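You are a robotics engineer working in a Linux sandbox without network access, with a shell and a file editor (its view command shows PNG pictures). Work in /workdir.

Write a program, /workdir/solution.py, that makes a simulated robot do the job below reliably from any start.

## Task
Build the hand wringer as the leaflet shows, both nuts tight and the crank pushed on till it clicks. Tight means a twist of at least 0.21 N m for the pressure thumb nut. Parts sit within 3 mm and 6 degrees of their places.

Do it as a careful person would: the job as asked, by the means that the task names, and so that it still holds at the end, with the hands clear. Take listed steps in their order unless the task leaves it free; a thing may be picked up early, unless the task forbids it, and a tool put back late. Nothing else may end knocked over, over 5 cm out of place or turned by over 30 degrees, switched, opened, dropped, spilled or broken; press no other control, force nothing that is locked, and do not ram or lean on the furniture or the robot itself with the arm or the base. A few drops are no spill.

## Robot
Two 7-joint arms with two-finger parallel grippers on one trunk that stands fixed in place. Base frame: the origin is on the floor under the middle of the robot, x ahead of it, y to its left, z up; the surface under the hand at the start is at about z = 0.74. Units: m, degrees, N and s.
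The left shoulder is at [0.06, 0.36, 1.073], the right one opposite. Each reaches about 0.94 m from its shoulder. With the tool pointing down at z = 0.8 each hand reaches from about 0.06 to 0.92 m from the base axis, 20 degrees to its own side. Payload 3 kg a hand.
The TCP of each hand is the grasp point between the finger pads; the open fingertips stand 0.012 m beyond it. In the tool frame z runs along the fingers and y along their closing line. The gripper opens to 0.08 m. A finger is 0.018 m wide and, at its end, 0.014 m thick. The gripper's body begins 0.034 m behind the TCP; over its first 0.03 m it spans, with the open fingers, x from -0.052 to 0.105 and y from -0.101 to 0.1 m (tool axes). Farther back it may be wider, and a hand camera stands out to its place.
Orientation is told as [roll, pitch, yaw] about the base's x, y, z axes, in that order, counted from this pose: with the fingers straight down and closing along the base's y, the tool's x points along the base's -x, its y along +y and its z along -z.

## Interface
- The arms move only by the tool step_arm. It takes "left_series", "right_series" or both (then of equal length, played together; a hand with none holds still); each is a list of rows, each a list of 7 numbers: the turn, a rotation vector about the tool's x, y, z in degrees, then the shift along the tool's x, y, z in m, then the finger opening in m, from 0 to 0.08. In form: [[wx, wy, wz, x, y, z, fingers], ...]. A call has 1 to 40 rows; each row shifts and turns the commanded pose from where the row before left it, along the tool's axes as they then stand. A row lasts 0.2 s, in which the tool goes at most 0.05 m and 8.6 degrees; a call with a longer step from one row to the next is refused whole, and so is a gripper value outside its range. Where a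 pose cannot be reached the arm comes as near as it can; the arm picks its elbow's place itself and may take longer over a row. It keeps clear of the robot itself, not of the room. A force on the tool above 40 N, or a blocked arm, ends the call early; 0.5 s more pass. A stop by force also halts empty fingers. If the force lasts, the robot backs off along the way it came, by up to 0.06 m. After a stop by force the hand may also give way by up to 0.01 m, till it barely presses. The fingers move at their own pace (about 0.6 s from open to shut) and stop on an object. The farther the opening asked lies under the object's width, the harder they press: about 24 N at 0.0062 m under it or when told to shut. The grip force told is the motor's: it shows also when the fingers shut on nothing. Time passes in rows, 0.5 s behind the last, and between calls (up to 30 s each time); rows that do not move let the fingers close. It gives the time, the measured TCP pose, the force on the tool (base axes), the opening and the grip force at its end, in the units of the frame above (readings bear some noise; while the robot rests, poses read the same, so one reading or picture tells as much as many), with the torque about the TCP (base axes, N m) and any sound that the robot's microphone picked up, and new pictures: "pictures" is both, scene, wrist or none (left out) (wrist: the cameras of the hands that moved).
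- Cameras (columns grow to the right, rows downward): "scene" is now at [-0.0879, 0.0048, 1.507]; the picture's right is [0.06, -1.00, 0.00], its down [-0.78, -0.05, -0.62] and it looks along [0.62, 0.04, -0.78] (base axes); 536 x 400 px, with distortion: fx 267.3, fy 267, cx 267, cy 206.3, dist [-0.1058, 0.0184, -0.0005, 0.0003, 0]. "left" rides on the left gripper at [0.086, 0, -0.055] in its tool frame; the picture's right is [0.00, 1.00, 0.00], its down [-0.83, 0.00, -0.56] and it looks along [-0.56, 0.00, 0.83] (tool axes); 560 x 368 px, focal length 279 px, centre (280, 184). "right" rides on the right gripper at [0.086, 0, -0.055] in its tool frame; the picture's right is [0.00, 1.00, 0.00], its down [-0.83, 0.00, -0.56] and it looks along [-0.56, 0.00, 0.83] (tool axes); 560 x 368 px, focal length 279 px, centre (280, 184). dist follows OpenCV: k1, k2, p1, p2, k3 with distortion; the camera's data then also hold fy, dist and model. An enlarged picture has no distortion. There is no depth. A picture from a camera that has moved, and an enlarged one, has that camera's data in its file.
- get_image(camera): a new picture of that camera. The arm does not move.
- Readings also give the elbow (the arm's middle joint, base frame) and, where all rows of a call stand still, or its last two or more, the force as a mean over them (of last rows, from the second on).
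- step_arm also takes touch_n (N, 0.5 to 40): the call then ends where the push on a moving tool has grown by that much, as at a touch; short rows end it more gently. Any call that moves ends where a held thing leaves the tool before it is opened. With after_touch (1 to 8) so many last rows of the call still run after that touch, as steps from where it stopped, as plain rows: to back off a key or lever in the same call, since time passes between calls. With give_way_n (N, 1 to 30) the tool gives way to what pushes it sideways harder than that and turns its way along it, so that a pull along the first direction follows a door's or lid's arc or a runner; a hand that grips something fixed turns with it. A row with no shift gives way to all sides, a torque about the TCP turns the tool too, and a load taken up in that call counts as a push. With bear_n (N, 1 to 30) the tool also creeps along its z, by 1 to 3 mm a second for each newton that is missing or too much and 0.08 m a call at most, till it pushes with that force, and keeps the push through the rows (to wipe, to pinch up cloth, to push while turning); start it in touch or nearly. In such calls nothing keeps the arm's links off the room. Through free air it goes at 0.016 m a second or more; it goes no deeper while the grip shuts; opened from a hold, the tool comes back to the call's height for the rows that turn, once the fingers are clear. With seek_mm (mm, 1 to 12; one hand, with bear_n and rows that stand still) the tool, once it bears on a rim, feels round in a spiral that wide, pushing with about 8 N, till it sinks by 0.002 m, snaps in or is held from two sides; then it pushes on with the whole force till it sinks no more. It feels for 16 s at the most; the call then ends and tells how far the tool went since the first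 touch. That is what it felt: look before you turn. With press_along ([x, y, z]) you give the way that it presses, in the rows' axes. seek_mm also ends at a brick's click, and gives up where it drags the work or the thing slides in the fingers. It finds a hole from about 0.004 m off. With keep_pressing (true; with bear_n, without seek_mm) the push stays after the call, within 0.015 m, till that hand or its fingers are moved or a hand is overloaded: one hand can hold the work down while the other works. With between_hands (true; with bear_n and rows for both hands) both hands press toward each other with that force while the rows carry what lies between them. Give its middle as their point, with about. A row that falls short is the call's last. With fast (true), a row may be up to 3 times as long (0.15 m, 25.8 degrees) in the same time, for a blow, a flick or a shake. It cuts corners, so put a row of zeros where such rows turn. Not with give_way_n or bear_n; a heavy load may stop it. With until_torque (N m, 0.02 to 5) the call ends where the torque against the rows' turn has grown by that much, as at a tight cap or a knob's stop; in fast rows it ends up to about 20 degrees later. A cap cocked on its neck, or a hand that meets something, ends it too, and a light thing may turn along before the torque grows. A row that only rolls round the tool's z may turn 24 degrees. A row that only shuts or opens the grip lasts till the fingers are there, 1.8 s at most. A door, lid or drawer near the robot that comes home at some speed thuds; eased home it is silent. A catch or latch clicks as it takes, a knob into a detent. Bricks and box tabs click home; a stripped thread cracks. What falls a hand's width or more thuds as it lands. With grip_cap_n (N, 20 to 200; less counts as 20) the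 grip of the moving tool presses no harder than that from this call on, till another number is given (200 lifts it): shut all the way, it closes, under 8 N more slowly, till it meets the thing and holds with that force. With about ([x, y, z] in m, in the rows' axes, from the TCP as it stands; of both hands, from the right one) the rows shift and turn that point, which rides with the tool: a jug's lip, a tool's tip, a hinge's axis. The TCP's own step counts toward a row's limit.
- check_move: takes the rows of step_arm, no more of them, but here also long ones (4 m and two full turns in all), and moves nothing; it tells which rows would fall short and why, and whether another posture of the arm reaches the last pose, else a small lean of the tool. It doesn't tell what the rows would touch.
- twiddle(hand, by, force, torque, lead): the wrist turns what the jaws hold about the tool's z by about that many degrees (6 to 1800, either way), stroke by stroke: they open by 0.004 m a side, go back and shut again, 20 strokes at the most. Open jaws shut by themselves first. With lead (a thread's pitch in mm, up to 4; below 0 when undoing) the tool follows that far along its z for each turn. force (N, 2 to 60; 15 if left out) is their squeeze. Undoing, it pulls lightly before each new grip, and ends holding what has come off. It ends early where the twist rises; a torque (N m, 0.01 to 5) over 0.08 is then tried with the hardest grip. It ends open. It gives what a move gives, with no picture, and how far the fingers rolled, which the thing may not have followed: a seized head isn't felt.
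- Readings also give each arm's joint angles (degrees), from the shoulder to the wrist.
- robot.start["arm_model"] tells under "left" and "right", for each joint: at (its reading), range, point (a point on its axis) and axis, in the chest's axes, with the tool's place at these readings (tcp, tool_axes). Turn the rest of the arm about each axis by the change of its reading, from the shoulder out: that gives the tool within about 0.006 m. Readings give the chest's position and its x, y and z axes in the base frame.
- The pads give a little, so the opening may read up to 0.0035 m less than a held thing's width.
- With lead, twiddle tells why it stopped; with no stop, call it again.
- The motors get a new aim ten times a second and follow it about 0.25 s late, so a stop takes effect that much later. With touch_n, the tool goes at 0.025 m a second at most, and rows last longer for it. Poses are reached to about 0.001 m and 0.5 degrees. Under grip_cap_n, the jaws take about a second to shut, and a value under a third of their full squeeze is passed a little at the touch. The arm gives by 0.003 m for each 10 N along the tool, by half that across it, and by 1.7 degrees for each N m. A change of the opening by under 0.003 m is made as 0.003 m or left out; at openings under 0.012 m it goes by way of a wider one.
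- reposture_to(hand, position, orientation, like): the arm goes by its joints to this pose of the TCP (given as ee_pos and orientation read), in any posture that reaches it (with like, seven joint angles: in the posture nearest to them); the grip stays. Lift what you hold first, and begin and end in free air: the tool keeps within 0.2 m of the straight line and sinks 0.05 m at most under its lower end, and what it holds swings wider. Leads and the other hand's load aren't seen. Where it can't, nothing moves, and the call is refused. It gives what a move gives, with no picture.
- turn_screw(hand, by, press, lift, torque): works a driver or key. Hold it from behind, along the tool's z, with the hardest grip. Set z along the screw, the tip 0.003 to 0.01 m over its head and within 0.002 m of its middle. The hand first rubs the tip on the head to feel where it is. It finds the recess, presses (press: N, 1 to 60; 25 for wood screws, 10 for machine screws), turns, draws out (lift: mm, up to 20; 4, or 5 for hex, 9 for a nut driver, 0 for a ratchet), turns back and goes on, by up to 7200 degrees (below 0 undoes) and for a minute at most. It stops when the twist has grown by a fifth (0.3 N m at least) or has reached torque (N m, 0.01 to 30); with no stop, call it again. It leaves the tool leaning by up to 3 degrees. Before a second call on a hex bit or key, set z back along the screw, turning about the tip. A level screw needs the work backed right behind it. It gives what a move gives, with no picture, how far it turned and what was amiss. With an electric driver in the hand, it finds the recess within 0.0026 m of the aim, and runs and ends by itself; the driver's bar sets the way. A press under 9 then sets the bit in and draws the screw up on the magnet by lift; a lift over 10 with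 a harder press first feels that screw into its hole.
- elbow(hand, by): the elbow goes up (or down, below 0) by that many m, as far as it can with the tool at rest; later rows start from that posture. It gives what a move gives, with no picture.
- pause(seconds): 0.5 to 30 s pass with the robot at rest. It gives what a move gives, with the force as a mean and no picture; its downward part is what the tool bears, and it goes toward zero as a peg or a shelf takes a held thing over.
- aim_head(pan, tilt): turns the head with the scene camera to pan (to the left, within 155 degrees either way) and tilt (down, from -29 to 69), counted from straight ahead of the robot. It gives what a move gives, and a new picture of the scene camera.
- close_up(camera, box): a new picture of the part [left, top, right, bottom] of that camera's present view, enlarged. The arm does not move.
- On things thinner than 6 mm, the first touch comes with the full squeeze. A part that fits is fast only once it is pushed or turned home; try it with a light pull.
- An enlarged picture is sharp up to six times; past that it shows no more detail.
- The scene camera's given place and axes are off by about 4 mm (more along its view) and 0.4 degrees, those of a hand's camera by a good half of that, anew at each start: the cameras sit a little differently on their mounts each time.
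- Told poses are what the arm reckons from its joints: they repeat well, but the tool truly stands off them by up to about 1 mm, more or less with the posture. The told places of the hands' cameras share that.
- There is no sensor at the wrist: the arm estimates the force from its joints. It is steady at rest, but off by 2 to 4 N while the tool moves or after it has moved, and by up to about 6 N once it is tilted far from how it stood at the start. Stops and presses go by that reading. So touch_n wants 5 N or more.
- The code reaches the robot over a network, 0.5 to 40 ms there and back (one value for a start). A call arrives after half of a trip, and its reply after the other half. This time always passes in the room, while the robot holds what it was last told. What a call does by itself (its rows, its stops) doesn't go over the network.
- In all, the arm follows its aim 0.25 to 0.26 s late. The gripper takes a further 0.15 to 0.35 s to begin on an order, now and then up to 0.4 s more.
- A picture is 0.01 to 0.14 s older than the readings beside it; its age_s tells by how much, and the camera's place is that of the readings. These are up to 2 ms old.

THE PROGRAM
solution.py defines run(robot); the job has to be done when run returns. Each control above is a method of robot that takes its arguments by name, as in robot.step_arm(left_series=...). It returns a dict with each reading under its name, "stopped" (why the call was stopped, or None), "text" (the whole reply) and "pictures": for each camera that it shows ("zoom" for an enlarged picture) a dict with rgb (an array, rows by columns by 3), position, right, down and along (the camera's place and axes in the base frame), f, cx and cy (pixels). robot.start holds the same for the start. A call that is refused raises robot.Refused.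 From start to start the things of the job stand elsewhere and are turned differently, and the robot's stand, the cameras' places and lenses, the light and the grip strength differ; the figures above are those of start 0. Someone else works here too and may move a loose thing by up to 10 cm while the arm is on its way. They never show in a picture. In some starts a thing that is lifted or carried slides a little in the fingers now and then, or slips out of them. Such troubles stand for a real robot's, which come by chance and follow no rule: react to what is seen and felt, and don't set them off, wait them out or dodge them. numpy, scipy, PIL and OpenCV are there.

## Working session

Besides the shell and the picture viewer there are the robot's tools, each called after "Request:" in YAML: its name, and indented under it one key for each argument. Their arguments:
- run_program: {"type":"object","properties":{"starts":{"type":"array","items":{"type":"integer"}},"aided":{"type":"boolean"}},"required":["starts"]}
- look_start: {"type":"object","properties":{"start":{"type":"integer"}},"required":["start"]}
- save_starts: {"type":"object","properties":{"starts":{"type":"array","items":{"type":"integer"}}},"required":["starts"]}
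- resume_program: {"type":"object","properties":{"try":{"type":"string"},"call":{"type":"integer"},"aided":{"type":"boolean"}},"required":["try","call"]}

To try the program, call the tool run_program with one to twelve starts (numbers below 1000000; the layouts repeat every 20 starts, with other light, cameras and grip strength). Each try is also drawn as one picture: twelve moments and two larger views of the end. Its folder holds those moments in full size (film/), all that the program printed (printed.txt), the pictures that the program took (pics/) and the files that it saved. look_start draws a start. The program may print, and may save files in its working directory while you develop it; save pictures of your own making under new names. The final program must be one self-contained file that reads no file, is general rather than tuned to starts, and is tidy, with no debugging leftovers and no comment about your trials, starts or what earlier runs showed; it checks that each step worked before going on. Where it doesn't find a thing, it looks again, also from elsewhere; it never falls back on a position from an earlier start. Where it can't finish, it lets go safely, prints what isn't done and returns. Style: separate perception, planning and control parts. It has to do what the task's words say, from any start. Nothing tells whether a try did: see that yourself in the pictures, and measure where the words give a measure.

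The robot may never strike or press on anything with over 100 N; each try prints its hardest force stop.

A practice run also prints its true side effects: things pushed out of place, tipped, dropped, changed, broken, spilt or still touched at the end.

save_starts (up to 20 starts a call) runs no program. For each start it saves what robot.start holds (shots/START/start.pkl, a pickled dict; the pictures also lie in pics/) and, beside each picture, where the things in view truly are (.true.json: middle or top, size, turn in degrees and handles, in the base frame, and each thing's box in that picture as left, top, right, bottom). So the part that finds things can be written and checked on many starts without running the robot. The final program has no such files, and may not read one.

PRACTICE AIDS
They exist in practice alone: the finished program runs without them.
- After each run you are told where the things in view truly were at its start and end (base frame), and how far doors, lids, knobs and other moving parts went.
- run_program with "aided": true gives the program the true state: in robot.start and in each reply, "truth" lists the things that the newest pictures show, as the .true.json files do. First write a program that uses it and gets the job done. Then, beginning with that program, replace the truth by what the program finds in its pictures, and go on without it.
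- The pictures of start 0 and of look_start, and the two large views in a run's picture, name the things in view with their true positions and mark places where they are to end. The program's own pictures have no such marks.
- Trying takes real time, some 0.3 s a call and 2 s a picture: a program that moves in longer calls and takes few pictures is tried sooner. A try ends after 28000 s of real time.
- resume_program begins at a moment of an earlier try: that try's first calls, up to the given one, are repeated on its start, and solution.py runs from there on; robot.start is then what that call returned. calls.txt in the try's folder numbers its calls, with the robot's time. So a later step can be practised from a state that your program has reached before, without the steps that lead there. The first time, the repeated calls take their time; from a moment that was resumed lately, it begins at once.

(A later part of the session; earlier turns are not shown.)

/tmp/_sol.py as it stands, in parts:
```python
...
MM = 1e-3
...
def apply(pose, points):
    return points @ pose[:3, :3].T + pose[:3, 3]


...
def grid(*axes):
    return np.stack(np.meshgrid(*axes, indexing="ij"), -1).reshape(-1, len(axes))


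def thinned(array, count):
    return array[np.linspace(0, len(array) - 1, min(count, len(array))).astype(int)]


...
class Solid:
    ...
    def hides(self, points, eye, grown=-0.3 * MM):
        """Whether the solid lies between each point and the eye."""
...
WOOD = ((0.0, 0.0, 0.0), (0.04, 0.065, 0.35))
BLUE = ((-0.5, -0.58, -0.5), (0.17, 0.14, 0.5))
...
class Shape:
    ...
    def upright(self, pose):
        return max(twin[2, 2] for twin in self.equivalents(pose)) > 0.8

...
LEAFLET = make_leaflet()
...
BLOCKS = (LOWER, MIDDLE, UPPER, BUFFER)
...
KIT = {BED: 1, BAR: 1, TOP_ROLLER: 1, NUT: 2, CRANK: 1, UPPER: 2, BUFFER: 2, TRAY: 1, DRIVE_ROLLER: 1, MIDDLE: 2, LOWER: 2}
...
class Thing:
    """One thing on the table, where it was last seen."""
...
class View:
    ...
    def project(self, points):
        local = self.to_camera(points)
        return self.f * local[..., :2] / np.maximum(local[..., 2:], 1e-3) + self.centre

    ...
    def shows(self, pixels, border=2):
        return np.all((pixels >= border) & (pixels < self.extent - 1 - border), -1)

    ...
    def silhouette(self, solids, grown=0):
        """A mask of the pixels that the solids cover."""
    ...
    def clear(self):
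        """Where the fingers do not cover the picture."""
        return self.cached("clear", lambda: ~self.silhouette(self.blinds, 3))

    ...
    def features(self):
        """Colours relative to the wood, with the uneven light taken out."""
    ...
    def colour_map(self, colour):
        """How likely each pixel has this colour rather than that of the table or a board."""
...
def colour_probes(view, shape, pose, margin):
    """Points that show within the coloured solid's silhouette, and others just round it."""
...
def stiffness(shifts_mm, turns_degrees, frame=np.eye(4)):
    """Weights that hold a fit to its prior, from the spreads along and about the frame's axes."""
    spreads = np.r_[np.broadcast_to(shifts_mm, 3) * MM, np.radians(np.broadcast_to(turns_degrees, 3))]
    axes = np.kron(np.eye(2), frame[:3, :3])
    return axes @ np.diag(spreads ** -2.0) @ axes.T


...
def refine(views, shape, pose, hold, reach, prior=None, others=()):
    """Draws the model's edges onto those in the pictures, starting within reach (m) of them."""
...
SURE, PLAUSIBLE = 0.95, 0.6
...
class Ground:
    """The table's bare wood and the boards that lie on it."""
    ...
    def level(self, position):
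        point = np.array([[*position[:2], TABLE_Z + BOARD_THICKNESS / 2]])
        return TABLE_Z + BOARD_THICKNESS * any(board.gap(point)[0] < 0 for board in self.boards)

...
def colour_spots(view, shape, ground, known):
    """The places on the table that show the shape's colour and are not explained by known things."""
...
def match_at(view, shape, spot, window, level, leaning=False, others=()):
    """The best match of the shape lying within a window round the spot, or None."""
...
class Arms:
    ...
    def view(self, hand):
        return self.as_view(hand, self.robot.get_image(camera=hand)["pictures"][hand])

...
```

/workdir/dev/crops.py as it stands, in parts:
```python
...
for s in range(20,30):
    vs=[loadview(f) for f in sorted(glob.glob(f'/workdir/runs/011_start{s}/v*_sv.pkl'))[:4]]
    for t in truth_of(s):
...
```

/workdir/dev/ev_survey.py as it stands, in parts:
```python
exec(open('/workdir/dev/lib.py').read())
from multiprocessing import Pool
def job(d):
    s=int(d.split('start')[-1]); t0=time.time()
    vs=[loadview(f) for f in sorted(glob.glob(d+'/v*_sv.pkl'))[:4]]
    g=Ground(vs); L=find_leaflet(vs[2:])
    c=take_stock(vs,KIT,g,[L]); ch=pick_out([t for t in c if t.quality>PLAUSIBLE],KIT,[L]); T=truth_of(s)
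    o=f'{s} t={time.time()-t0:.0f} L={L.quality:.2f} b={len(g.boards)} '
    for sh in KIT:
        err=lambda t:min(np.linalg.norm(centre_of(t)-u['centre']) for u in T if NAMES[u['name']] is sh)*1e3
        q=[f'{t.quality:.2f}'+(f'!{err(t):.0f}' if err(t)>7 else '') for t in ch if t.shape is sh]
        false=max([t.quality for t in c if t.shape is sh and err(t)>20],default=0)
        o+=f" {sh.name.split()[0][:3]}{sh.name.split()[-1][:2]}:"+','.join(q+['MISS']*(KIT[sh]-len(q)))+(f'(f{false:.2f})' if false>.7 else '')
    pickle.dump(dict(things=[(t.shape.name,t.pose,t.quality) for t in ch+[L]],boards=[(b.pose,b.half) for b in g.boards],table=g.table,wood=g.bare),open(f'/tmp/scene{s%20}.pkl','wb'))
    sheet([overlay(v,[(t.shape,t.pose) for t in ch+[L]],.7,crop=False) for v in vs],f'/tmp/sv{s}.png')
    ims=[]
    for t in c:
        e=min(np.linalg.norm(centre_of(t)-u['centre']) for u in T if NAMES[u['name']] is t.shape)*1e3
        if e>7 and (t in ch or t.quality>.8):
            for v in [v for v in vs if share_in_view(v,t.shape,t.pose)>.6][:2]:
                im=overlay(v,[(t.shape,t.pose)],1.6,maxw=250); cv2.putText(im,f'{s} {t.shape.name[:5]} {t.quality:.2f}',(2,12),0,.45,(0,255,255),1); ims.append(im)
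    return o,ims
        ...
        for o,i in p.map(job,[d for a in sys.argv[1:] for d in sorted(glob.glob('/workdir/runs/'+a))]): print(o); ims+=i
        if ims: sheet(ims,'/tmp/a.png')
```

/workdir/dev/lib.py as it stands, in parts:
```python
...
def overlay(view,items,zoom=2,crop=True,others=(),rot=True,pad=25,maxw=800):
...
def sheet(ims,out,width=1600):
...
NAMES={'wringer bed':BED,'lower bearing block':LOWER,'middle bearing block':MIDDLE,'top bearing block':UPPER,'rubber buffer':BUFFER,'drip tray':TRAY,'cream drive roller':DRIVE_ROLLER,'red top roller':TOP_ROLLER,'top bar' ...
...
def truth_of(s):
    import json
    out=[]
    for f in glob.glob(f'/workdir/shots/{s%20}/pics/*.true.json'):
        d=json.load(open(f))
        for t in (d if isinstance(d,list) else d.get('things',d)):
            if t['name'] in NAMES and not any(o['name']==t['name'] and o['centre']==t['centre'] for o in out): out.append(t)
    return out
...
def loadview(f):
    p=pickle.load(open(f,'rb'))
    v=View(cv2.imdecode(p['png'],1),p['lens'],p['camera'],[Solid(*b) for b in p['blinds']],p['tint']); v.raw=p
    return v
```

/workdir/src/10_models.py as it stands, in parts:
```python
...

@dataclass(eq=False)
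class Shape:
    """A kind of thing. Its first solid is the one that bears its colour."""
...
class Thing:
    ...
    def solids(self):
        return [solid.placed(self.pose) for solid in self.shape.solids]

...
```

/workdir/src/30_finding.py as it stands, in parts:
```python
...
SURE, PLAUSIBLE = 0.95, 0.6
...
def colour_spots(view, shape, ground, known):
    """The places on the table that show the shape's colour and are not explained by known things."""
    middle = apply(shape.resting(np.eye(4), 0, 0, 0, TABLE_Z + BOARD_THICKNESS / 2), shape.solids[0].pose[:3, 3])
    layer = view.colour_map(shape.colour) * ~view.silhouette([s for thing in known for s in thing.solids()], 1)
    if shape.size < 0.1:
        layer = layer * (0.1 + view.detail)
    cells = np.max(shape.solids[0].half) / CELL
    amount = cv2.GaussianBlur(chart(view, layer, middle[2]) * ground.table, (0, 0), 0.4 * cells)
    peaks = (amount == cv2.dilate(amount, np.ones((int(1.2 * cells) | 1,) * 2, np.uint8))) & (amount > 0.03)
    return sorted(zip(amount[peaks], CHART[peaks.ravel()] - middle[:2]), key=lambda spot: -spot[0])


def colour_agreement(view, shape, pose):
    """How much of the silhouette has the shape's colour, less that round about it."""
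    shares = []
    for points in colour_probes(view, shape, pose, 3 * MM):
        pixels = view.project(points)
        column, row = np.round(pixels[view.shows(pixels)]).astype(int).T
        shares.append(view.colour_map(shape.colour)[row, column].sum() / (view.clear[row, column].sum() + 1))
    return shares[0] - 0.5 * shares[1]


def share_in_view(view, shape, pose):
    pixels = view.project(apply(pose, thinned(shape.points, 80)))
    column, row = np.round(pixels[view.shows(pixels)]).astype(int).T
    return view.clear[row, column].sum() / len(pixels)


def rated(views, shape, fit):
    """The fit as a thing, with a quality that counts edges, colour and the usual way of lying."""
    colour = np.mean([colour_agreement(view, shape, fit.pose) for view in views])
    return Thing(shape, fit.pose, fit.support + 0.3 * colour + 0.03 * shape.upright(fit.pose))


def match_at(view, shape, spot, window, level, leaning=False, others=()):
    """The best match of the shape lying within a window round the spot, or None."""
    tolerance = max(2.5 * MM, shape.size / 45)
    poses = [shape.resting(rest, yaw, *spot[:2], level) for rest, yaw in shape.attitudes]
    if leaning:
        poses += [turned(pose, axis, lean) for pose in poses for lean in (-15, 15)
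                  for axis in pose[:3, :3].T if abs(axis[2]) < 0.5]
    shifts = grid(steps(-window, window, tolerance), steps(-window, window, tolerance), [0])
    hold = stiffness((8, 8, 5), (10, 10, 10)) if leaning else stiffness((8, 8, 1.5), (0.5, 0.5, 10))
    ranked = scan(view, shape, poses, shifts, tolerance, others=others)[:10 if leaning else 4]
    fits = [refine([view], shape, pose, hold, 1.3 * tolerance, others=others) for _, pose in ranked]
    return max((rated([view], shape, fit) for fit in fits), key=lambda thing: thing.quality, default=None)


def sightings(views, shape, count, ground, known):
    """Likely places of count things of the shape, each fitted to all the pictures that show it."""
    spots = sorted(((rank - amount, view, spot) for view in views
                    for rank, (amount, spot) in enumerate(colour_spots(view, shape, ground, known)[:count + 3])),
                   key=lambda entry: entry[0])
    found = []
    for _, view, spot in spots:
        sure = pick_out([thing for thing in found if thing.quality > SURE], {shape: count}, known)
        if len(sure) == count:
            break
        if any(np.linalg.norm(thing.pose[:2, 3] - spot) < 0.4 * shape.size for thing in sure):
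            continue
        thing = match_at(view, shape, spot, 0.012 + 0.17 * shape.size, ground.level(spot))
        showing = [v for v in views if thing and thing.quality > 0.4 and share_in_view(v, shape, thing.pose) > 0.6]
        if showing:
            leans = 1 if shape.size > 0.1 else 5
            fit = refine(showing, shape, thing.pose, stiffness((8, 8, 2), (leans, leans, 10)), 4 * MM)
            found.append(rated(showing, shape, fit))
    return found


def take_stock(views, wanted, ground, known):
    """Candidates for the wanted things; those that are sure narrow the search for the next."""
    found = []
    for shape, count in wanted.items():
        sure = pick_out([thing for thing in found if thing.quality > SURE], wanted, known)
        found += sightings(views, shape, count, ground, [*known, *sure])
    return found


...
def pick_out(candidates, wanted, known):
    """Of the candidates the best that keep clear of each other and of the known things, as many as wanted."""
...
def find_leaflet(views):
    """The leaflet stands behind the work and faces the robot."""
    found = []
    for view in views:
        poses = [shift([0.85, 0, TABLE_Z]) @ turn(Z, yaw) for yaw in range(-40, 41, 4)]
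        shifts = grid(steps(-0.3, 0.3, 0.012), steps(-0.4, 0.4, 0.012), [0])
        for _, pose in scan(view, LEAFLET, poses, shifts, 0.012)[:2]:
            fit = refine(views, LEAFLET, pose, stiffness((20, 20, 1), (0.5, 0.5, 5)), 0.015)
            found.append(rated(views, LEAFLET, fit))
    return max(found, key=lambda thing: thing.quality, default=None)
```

View /tmp/b.png

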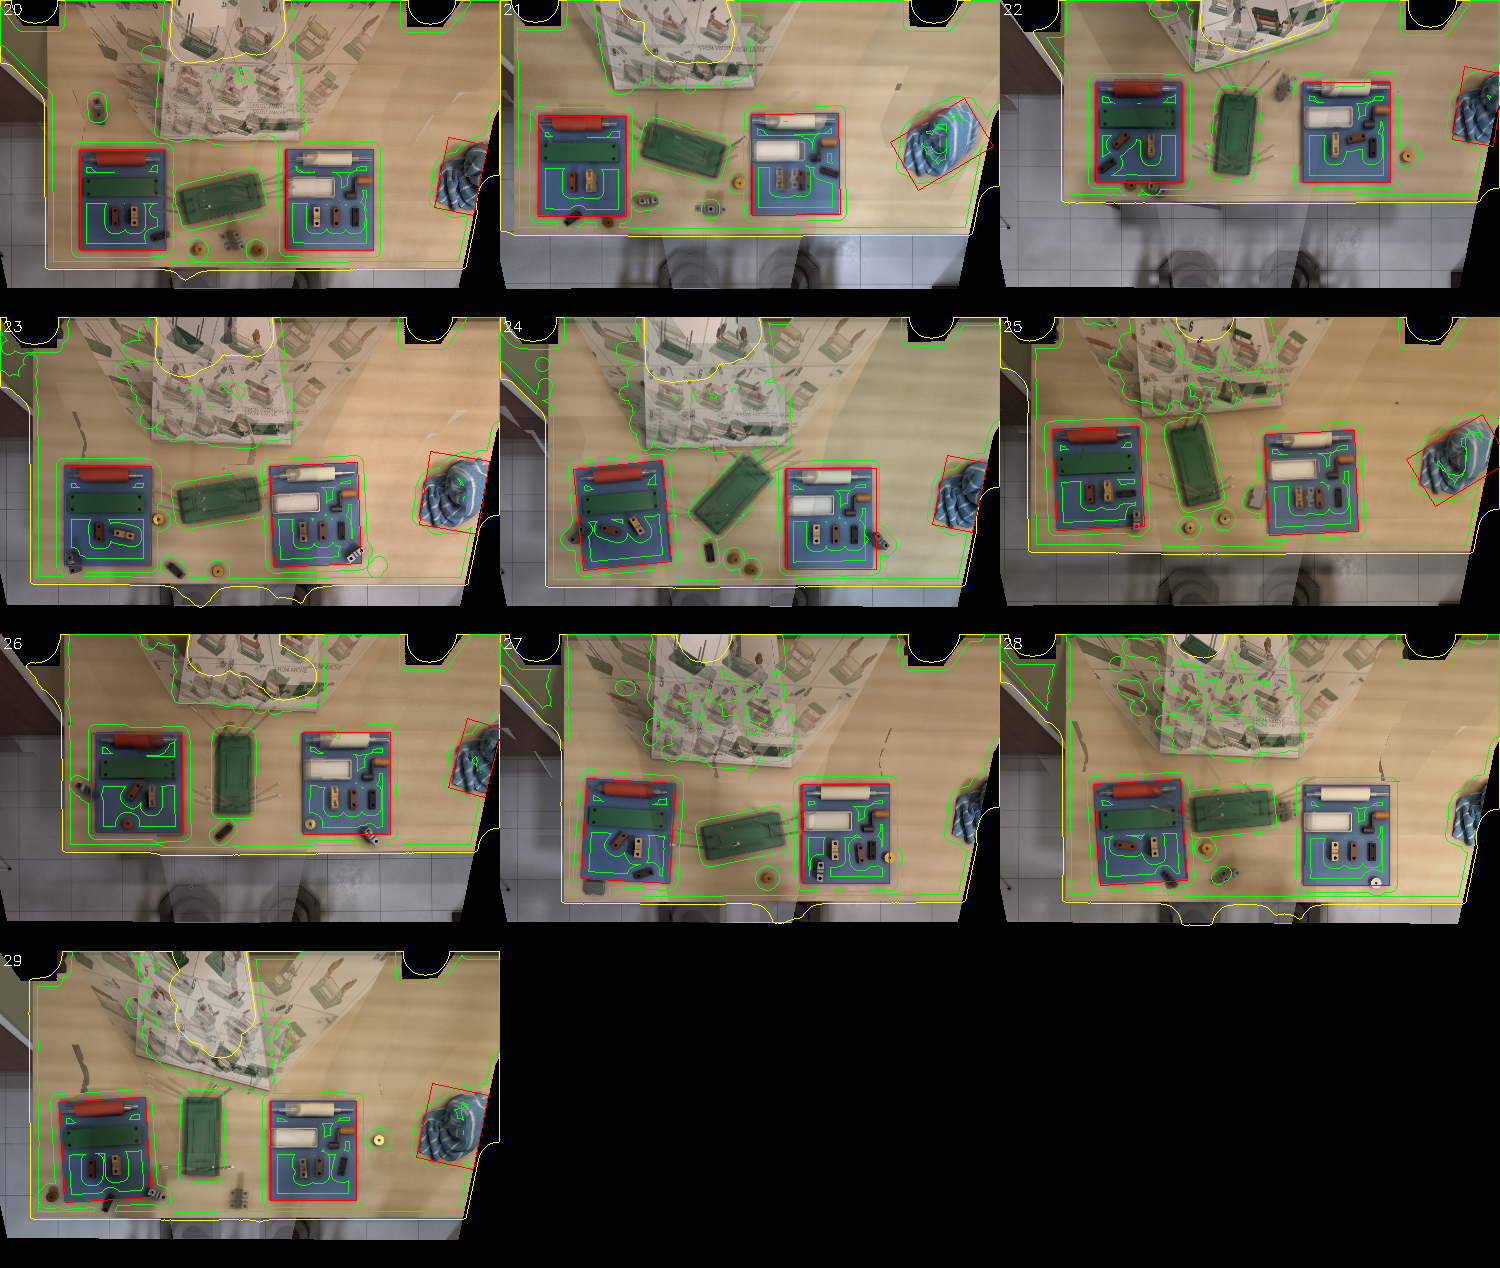

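```bash
cd /workdir && cat > dev/why.py <<'EOF'
exec(open('/workdir/dev/lib.py').read())
shape=globals()[sys.argv[1]]; ims=[]
SH={s.name:s for s in [*KIT,LEAFLET]}
for s in map(int,sys.argv[2:]):
    vs=[loadview(f) for f in sorted(glob.glob(f'/workdir/runs/011_start{s}/v*_sv.pkl'))[:4]]
    g=Ground(vs); known=[Thing(SH[n],p,q) for n,p,q in pickle.load(open(f'/tmp/scene{s%20}.pkl','rb'))['things'] if SH[n] is not shape and (q>SURE or n=='leaflet')]
    for t in truth_of(s):
        if NAMES[t['name']] is shape:
            c=np.array(t['centre'])
            for i,v in enumerate(vs):
                p=v.project(c)
                if not v.shows(p,10): continue
                sp=colour_spots(v,shape,g,known)
                near=[(r,round(float(a),2)) for r,(a,x) in enumerate(sp) if np.linalg.norm(x-c[:2])<.03]
                m=match_at(v,shape,c,0.015,g.level(c))
                f=v.features[int(p[1])-5:int(p[1])+6,int(p[0])-5:int(p[0])+6].reshape(-1,3)
                print(s,c,i,near,'top',[round(float(a),2) for a,x in sp[:6]],m and round(m.quality,2),np.median(f,0))
                if m:
                    im=overlay(v,[(shape,m.pose)],1.6,maxw=200); cv2.putText(im,f'{s} {m.quality:.2f}',(2,12),0,.45,(0,255,255),1); ims.append(im)
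sheet(ims,'/tmp/a.png')
EOF
python dev/why.py LOWER 20 21 24 25 26 28; python dev/why.py NUT 28
```

```text
20 [0.75 0.45 0.76] 0 [(1, 0.59)] top [0.63, 0.59, 0.48, 0.47, 0.47, 0.39] 0.96 [-0.08 -0.11 -0.51]
20 [0.75 0.45 0.76] 2 [(0, 0.63)] top [0.63, 0.44, 0.43, 0.3, 0.12, 0.12] 0.98 [-0.07 -0.16 -0.52]
20 [0.38 0.05 0.76] 0 [(0, 0.63)] top [0.63, 0.59, 0.48, 0.47, 0.47, 0.39] 1.01 [-0.07 -0.17 -0.45]
20 [0.38 0.05 0.76] 1 [(0, 0.6)] top [0.6, 0.41, 0.33, 0.27, 0.27, 0.25] 1.05 [-0.01 -0.01 -0.52]
21 [0.47 0.11 0.76] 0 [(1, 0.68)] top [0.69, 0.68, 0.63, 0.55, 0.53, 0.48] 0.98 [-0.11 -0.21 -0.08]
21 [0.47 0.11 0.76] 1 [(0, 0.64)] top [0.64, 0.54, 0.43, 0.22, 0.22, 0.21] 1.03 [-0.1  -0.17 -0.5 ]
21 [0.49 0.3  0.76] 0 [(0, 0.69)] top [0.69, 0.68, 0.63, 0.55, 0.53, 0.48] 1.01 [-0.1  -0.19 -0.39]
24 [0.45 0.5  0.77] 0 [(0, 0.63)] top [0.63, 0.48, 0.43, 0.43, 0.38, 0.32] 0.91 [-0.12 -0.19 -0.78]
24 [ 0.43 -0.38  0.77] 1 [(0, 0.77)] top [0.77, 0.47, 0.43, 0.35, 0.33, 0.32] 0.71 [-0.14 -0.25 -0.73]
25 [0.48 0.33 0.77] 0 [(1, 0.67)] top [0.72, 0.67, 0.63, 0.46, 0.41, 0.23] 0.95 [-0.08 -0.19 -0.27]
25 [ 0.56 -0.03  0.75] 0 [(0, 0.72)] top [0.72, 0.67, 0.63, 0.46, 0.41, 0.23] 1.0 [-0.08 -0.21  0.13]
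25 [ 0.56 -0.03  0.75] 1 [(1, 0.44)] top [0.6, 0.44, 0.44, 0.27, 0.24, 0.23] 0.96 [-0.06 -0.15 -0.15]
25 [ 0.56 -0.03  0.75] 2 [(1, 0.6)] top [0.68, 0.6, 0.47, 0.46, 0.39, 0.37] 0.97 [-0.1  -0.21  0.18]
25 [ 0.56 -0.03  0.75] 3 [(2, 0.33), (3, 0.31)] top [0.6, 0.57, 0.33, 0.31, 0.31, 0.28] 0.97 [-0.06 -0.17 -0.12]
26 [0.62 0.48 0.76] 0 [(0, 0.64)] top [0.64, 0.53, 0.41, 0.35, 0.34, 0.32] 0.71 [-0.07 -0.17 -0.86]
26 [0.62 0.48 0.76] 2 [(0, 0.63)] top [0.63, 0.56, 0.43, 0.42, 0.37, 0.36] 0.84 [-0.09 -0.23 -0.94]
26 [ 0.49 -0.35  0.77] 1 [(0, 0.66)] top [0.66, 0.64, 0.56, 0.43, 0.35, 0.25] 0.78 [-0.16 -0.26 -0.24]
28 [0.38 0.07 0.76] 0 [(2, 0.59)] top [0.66, 0.64, 0.59, 0.45, 0.44, 0.36] 0.94 [-0.09 -0.19 -0.29]
28 [0.38 0.07 0.76] 1 [(2, 0.58)] top [0.63, 0.59, 0.58, 0.57, 0.55, 0.52] 1.02 [-0.1  -0.18 -0.39]
28 [ 0.57 -0.1   0.76] 0 [(1, 0.64)] top [0.66, 0.64, 0.59, 0.45, 0.44, 0.36] 0.92 [-0.02 -0.   -0.65]
28 [ 0.57 -0.1   0.76] 1 [(0, 0.63)] top [0.63, 0.59, 0.58, 0.57, 0.55, 0.52] 1.03 [-0.08 -0.16 -0.4 ]
28 [ 0.57 -0.1   0.76] 2 [(1, 0.43)] top [0.44, 0.43, 0.41, 0.35, 0.3, 0.29] 0.88 [-0.04  0.   -0.14]
28 [ 0.57 -0.1   0.76] 3 [(0, 0.62)] top [0.62, 0.29, 0.26, 0.19, 0.19, 0.18] 1.06 [-0.09 -0.18 -0.17]
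28 [0.46 0.13 0.75] 0 [(0, 0.87)] top [0.87, 0.04, 0.04, 0.04] 1.11 [0.13 0.76 0.16]
28 [0.46 0.13 0.75] 1 [(0, 0.84)] top [0.84, 0.15, 0.14, 0.07] 1.24 [ 0.21  1.16 -1.31]
28 [ 0.36 -0.37  0.76] 1 [(2, 0.14)] top [0.84, 0.15, 0.14, 0.07] 0.91 [-0.14 -0.19  0.15]
```

```bash
cd /workdir && python - <<'EOF'
p='src/30_finding.py'; s=open(p).read()
a=s.index("def rated("); b=s.index("def match_at")
s=s[:a]+'''def rated(view, shape, fit):
    """The fit as a thing, with a quality that counts edges, colour and the usual way of lying."""
    return Thing(shape, fit.pose, fit.support + 0.3 * colour_agreement(view, shape, fit.pose) + 0.03 * shape.upright(fit.pose))


def cross_checked(views, thing):
    """The thing fitted to all the pictures that show it, with its mean quality in them."""
    shape = thing.shape
    showing = [view for view in views if share_in_view(view, shape, thing.pose) > 0.6]
    if not showing:
        return thing
    leans = 1 if shape.size > 0.1 else 5
    pose = refine(showing, shape, thing.pose, stiffness((8, 8, 2), (leans, leans, 10)), 5 * MM).pose
    each = [max(rated(view, shape, refine([view], shape, start, stiffness(2, 1), 4 * MM)).quality
                for start in (pose, thing.pose)) for view in showing]
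    return Thing(shape, pose, float(np.mean(each)))


'''+s[b:]
s=s.replace("rated([view], shape, fit) for fit in fits","rated(view, shape, fit) for fit in fits")
a=s.index("        thing = match_at(view, shape, spot, 0.012"); b=s.index("def take_stock")
s=s[:a]+'''        thing = match_on(ground, view, shape, spot, 0.012 + 0.17 * shape.size)
        if thing and thing.quality > PLAUSIBLE:
            found.append(cross_checked(views, thing))
    return found


'''+s[b:]
s=s.replace('''def sightings(''','''def match_on(ground, view, shape, spot, window, others=()):
    """As match_at; a small thing at a board's rim may also lie on the other level, or lean."""
    levels = {ground.level(spot[:2] + offset) for offset in grid((-0.025, 0.025), (-0.025, 0.025))}
    thing = match_at(view, shape, spot, window, ground.level(spot), others=others)
    if thing and 0.5 < thing.quality < SURE + 0.1 and len(levels) > 1 and shape.size < 0.1:
        leaning = match_at(view, shape, thing.pose[:3, 3], 0.012, np.mean(list(levels)), True, others)
        return leaning if leaning and leaning.quality > thing.quality + 0.03 else thing
    return thing


def sightings(''')
s=s.replace('''            fit = refine(views, LEAFLET, pose, stiffness((20, 20, 1), (0.5, 0.5, 5)), 0.015)
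            found.append(rated(views, LEAFLET, fit))''','''            found.append(rated(view, LEAFLET, refine(views, LEAFLET, pose, stiffness((20, 20, 1), (0.5, 0.5, 5)), 0.015)))''')
open(p,'w').write(s)
EOF
python dev/ev_survey.py '011_*'
```

```text
20 t=14 L=0.75 b=3  bedbe:1.05 topba:1.21 redro:1.12 thunu:0.91,0.90 cracr:1.13!9 topbl:1.24,1.22 rubbu:1.27,1.17 dritr:1.22 crero:1.06 midbl:1.23,1.19 lowbl:0.97!967,0.97(f0.97)
21 t=11 L=0.95 b=3  bedbe:1.10 topba:1.19 redro:1.08 thunu:1.18,1.16 cracr:1.09!9 topbl:1.20,1.06 rubbu:1.21,1.20!8 dritr:1.18 crero:0.98 midbl:1.16,1.10 lowbl:1.03,1.01
22 t=8 L=1.03 b=3  bedbe:1.11 topba:1.23 redro:1.08 thunu:1.20,1.17 cracr:1.13 topbl:1.21,1.20 rubbu:1.25,1.22 dritr:1.27 crero:1.04 midbl:1.22,1.11 lowbl:1.06,1.03
23 t=12 L=0.73 b=3  bedbe:1.06!10 topba:1.18 redro:1.08 thunu:1.20,1.17 cracr:1.07!13 topbl:1.23,1.22 rubbu:1.24,1.05!7(f0.91) dritr:1.19 crero:1.04 midbl:1.22,1.21 lowbl:1.13!18,1.00!9(f0.80)
24 t=14 L=0.69 b=3  bedbe:0.95 topba:1.19 redro:1.10 thunu:1.18,1.16 cracr:1.11 topbl:1.23,1.18 rubbu:1.04,1.00!399(f1.00) dritr:1.18!8 crero:1.04 midbl:1.20,1.16 lowbl:0.95,0.91!73(f0.91)
25 t=14 L=0.84 b=3  bedbe:1.05 topba:1.20!7 redro:1.05 thunu:1.08,1.04 cracr:1.03 topbl:1.20,1.16!7 rubbu:1.20!8,1.15 dritr:1.00!7 crero:0.85 midbl:1.15!7,1.01 lowbl:1.17!14,1.00
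26 t=19 L=0.86 b=3  bedbe:0.93 topba:1.21 redro:0.89 thunu:1.22,1.09 cracr:1.16 topbl:1.19,1.16 rubbu:1.21,0.99!7 dritr:1.25 crero:1.09 midbl:1.19,1.08 lowbl:1.05,0.93!12(f0.84)
27 t=9 L=0.91 b=2  bedbe:1.11 topba:1.20 redro:1.11 thunu:1.17,1.17 cracr:1.14 topbl:1.22,1.14 rubbu:1.22,1.18 dritr:1.20 crero:1.10 midbl:1.13,1.12 lowbl:1.23,1.08!13(f0.77)
28 t=12 L=0.71 b=2  bedbe:1.06 topba:1.18 redro:1.05 thunu:1.18,MISS(f0.74) cracr:1.14 topbl:1.18,1.11 rubbu:1.24,1.18(f0.81) dritr:1.22 crero:1.12 midbl:1.17,1.15 lowbl:0.98,0.88!206(f0.88)
29 t=9 L=0.82 b=3  bedbe:1.11 topba:1.17 redro:1.06 thunu:1.20,0.95!7 cracr:1.06!8 topbl:1.21,1.15 rubbu:1.20,1.15 dritr:1.16 crero:0.99 midbl:1.23,1.16 lowbl:1.13,1.06(f0.86)
```

View /tmp/a.png

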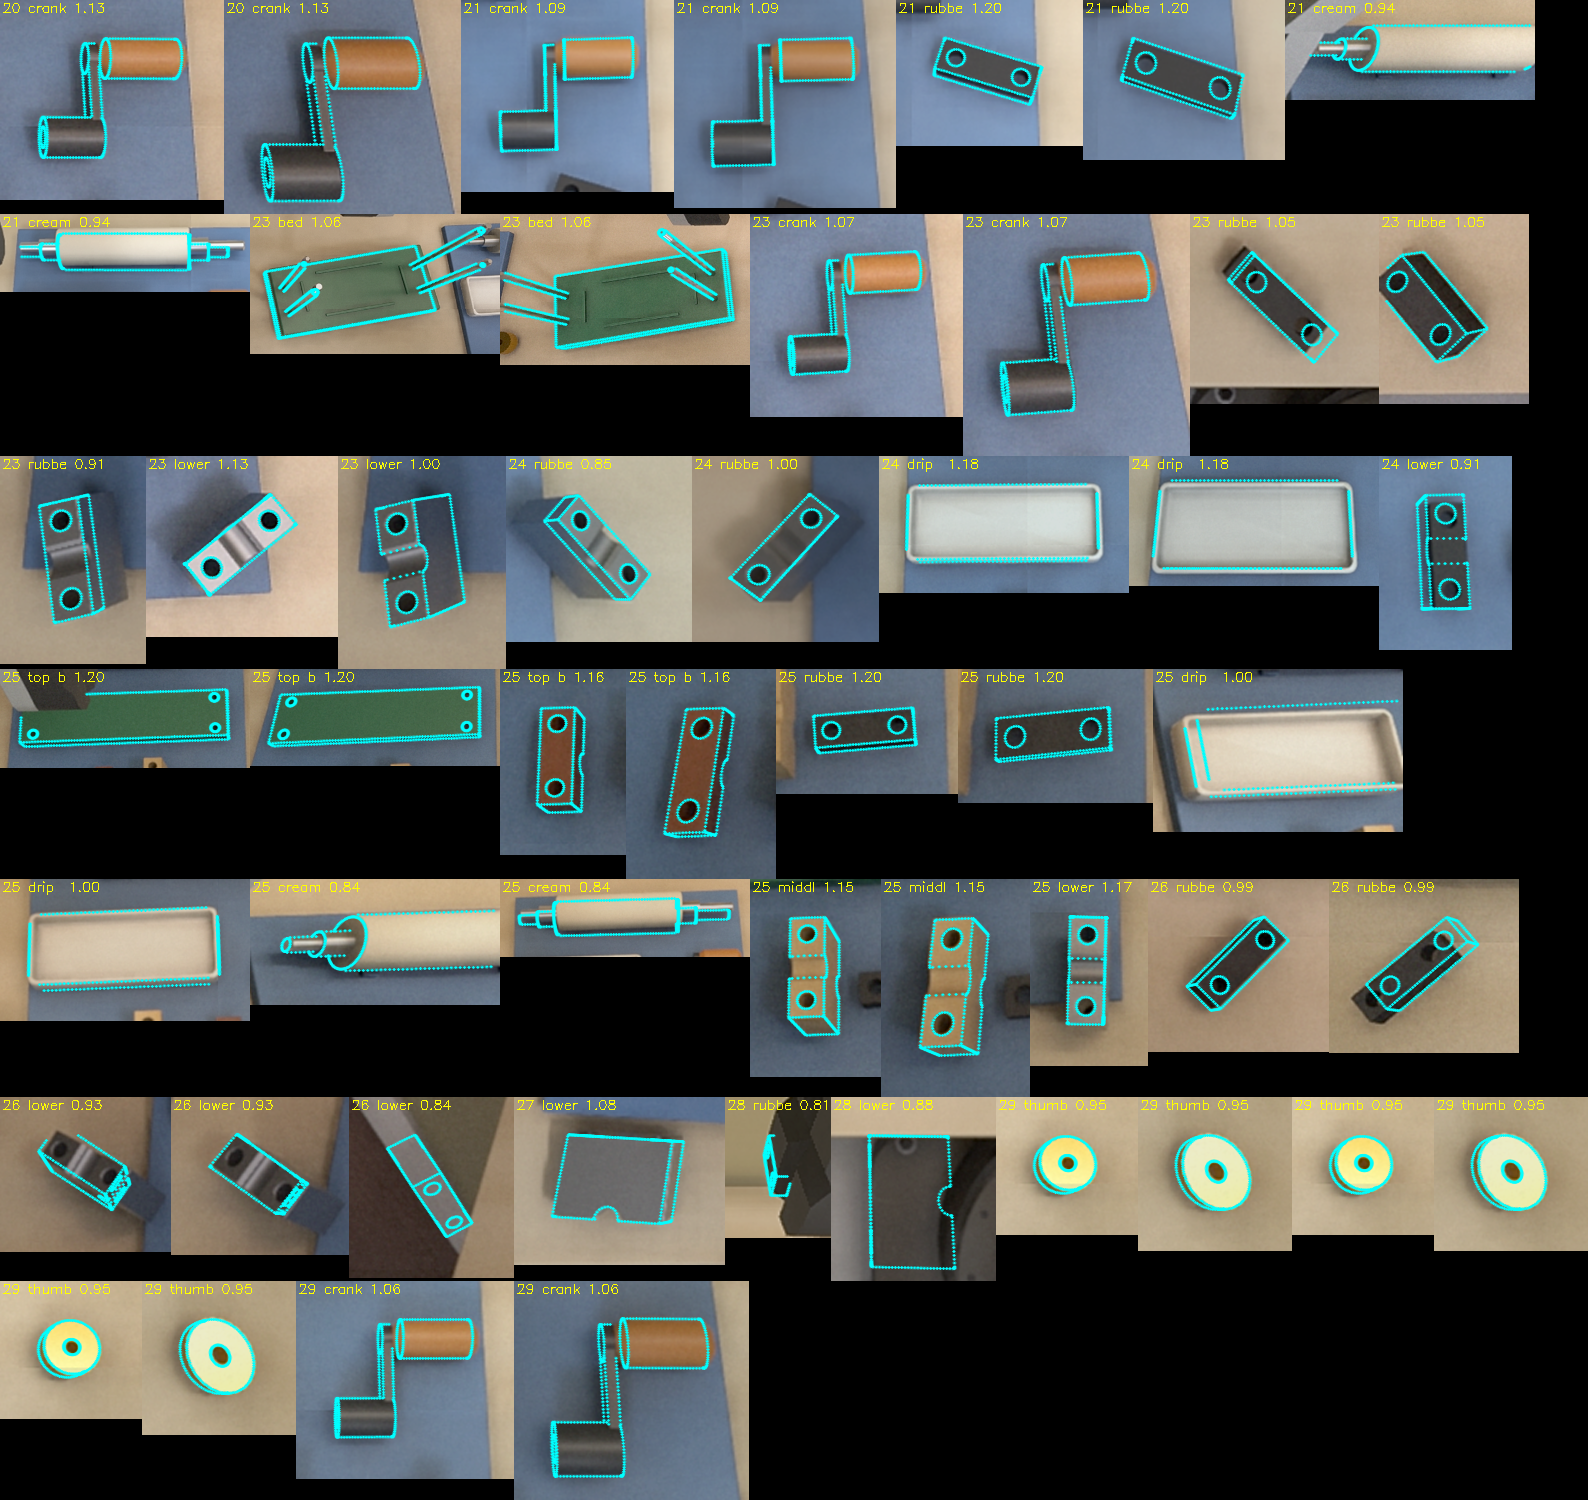

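```bash
cd /workdir && python - <<'EOF'
p='src/30_finding.py'; s=open(p).read()
a=s.index("def colour_agreement"); b=s.index("def share_in_view")
s=s[:a]+'''def colour_agreement(view, shape, pose):
    """How much of the silhouette has the shape's colour, less what is neither table nor board round about it."""
    def share(colour, points):
        pixels = view.project(points)
        column, row = np.round(pixels[view.shows(pixels)]).astype(int).T
        return view.colour_map(colour)[row, column].sum() / (view.clear[row, column].sum() + 1)

    inside, outside = colour_probes(view, shape, pose, 3 * MM)
    bare = min(1.0, (share(WOOD, outside) + share(BLUE, outside)) / 0.7)
    return share(shape.colour, inside) - 0.3 * share(shape.colour, outside) - 0.6 * (1 - bare)


'''+s[b:]
s=s.replace('''        sure = pick_out([thing for thing in found if thing.quality > SURE], wanted, known)
        found +=''','''        sure = pick_out([t for t in found if t.quality > SURE + (0.1 if t.shape in BLOCKS else -0.1)], wanted, known)
        found +=''')
open(p,'w').write(s)
EOF
python dev/ev_survey.py '011_*'
```

```text
20 t=15 L=0.75 b=3  bedbe:1.06 topba:1.22 redro:1.09 thunu:0.91,0.90 cracr:1.11!9 topbl:1.24,1.22 rubbu:1.27,1.17 dritr:1.22 crero:1.05 midbl:1.23,1.19 lowbl:0.98!967,0.98(f0.98)
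21 t=12 L=0.95 b=3  bedbe:1.10 topba:1.20 redro:1.03 thunu:1.18,1.16 cracr:1.06!9 topbl:1.20,1.07 rubbu:1.21,1.21!8 dritr:1.18 crero:0.98 midbl:1.16,1.10 lowbl:1.04,1.02
22 t=10 L=1.04 b=3  bedbe:1.12 topba:1.23 redro:1.05 thunu:1.20,1.17 cracr:1.12 topbl:1.21,1.20 rubbu:1.25,1.22 dritr:1.27 crero:1.04 midbl:1.22,1.11 lowbl:1.08,1.03
23 t=13 L=0.73 b=3  bedbe:1.06!10 topba:1.19 redro:1.06 thunu:1.20,1.16 cracr:1.05!13 topbl:1.23,1.22 rubbu:1.24,1.05!7(f0.89) dritr:1.19 crero:1.03 midbl:1.22,1.21 lowbl:1.13!18,1.01!9(f0.72)
24 t=12 L=0.70 b=3  bedbe:0.95 topba:1.19 redro:1.05 thunu:1.18,1.16 cracr:1.09 topbl:1.23,1.18 rubbu:1.05,1.00!399(f1.00) dritr:1.17!8 crero:1.04 midbl:1.20,1.16 lowbl:0.96,MISS
25 t=16 L=0.85 b=3  bedbe:1.06 topba:1.20!7 redro:1.00 thunu:1.08,1.04 cracr:0.99 topbl:1.20,1.16!7 rubbu:1.20!8,1.15 dritr:1.00!7 crero:0.84!8 midbl:1.15!7,0.99 lowbl:1.17!14,1.00
26 t=20 L=0.86 b=3  bedbe:0.94 topba:1.22 redro:0.82 thunu:1.22,1.09 cracr:1.14 topbl:1.19,1.16 rubbu:1.21,0.99!7 dritr:1.25 crero:1.09 midbl:1.18,1.08 lowbl:1.06,0.94!12(f0.78)
27 t=10 L=0.92 b=2  bedbe:1.11 topba:1.20 redro:1.08 thunu:1.17,1.17 cracr:1.13 topbl:1.22,1.14 rubbu:1.23,1.18 dritr:1.20 crero:1.09 midbl:1.13,1.12 lowbl:1.23,1.10!13
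28 t=14 L=0.71 b=2  bedbe:1.06 topba:1.19 redro:1.00 thunu:1.18,MISS cracr:1.13 topbl:1.18,1.11 rubbu:1.25,1.18(f0.81) dritr:1.22 crero:1.12 midbl:1.17,1.15 lowbl:0.98,0.86!604(f0.86)
29 t=13 L=0.83 b=3  bedbe:1.11 topba:1.18 redro:1.00 thunu:1.20,0.95!7 cracr:1.02!8 topbl:1.21,1.15 rubbu:1.20,1.15 dritr:1.16 crero:0.94 midbl:1.23,1.16 lowbl:1.14,1.07(f0.86)
```

```bash
cd /workdir && python - <<'EOF'
p='src/30_finding.py'; s=open(p).read()
a=s.index("def share_in_view"); b=s.index("def rated")
s=s[:a]+'''def share_in_view(view, shape, pose, others=()):
    points = apply(pose, thinned(shape.points, 80))
    seen = view.shows(view.project(points))
    for solid in others:
        seen &= ~solid.hides(points, view.eye)
    column, row = np.round(view.project(points[seen])).astype(int).T
    return view.clear[row, column].sum() / len(points)


'''+s[b:]
s=s.replace("def cross_checked(views, thing):","def cross_checked(views, thing, others):").replace("share_in_view(view, shape, thing.pose) > 0.6]","share_in_view(view, shape, thing.pose, others) > 0.7]")
s=s.replace("""    if not showing:
        return thing
""","""    if not showing:
        return replace(thing, quality=0.7 * thing.quality)
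""")
s=s.replace("found.append(cross_checked(views, thing))","found.append(cross_checked(views, thing, solids_of(known)))")
s=s.replace("view.silhouette([s for thing in known for s in thing.solids()], 1)","view.silhouette(solids_of(known), 1)")
open(p,'w').write(s)
p='src/10_models.py'; s=open(p).read()
s=s.replace('''@dataclass(eq=False)
class Seat:''','''def solids_of(things):
    return [solid for thing in things for solid in thing.solids()]


@dataclass(eq=False)
class Seat:''')
open(p,'w').write(s)
EOF
python dev/ev_survey.py '011_*'
```

```text
20 t=17 L=0.75 b=3  bedbe:1.06 topba:1.22 redro:1.09 thunu:0.91,0.90 cracr:1.11!9 topbl:1.24,1.22 rubbu:1.27,1.17 dritr:1.22 crero:1.05 midbl:1.23,1.19 lowbl:0.98,0.83(f0.71)
21 t=12 L=0.95 b=3  bedbe:1.10 topba:1.20 redro:1.03 thunu:1.18,1.16 cracr:1.06!9 topbl:1.20,1.07 rubbu:1.21,1.21!8 dritr:1.18 crero:0.98 midbl:1.16,1.10 lowbl:1.04,1.02
22 t=9 L=1.04 b=3  bedbe:1.12 topba:1.23 redro:1.05 thunu:1.20,1.17 cracr:1.12 topbl:1.21,1.20 rubbu:1.25,1.22 dritr:1.27 crero:1.04 midbl:1.22,1.11 lowbl:1.08,1.03
23 t=13 L=0.73 b=3  bedbe:1.06!10 topba:1.19 redro:1.06 thunu:1.20,1.16 cracr:1.05!13 topbl:1.23,1.22 rubbu:1.24,1.05!7(f0.89) dritr:1.19 crero:1.03 midbl:1.22,1.21(f0.72) lowbl:1.13!18,1.01!9(f0.72)
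24 t=11 L=0.70 b=3  bedbe:0.95 topba:1.19 redro:1.05 thunu:1.18,1.16 cracr:1.09 topbl:1.23,1.18 rubbu:1.05,1.00!399(f1.00) dritr:1.17!8 crero:1.04 midbl:1.20,1.16 lowbl:0.96,MISS
25 t=11 L=0.85 b=3  bedbe:1.06 topba:1.20!7 redro:1.00 thunu:1.08,1.04 cracr:0.99 topbl:1.20,1.16!7 rubbu:1.20!8,1.15 dritr:1.03 crero:0.96 midbl:1.15!7,0.99 lowbl:1.17!14,1.00
26 t=19 L=0.86 b=3  bedbe:0.94 topba:1.22 redro:0.97 thunu:1.22,1.09 cracr:1.14 topbl:1.19,1.16 rubbu:1.21,0.99!7 dritr:1.25 crero:1.09 midbl:1.18,1.08 lowbl:1.06,0.94!12(f0.78)
27 t=10 L=0.92 b=2  bedbe:1.11 topba:1.20 redro:1.08 thunu:1.17,1.17 cracr:1.13 topbl:1.22,1.14 rubbu:1.23,1.18 dritr:1.20 crero:1.09 midbl:1.13,1.12 lowbl:1.23,1.10!13(f0.80)
28 t=15 L=0.71 b=2  bedbe:1.06 topba:1.19 redro:1.00 thunu:1.18,MISS cracr:1.13 topbl:1.18,1.11 rubbu:1.25,1.11 dritr:1.22 crero:1.12 midbl:1.17,1.15 lowbl:0.98,0.91(f0.81)
29 t=13 L=0.83 b=3  bedbe:1.09 topba:1.18 redro:1.00 thunu:1.20,0.95!7 cracr:1.02!8 topbl:1.21,1.15 rubbu:1.20,1.15 dritr:1.16 crero:0.94 midbl:1.23,1.16 lowbl:1.14,1.07
```

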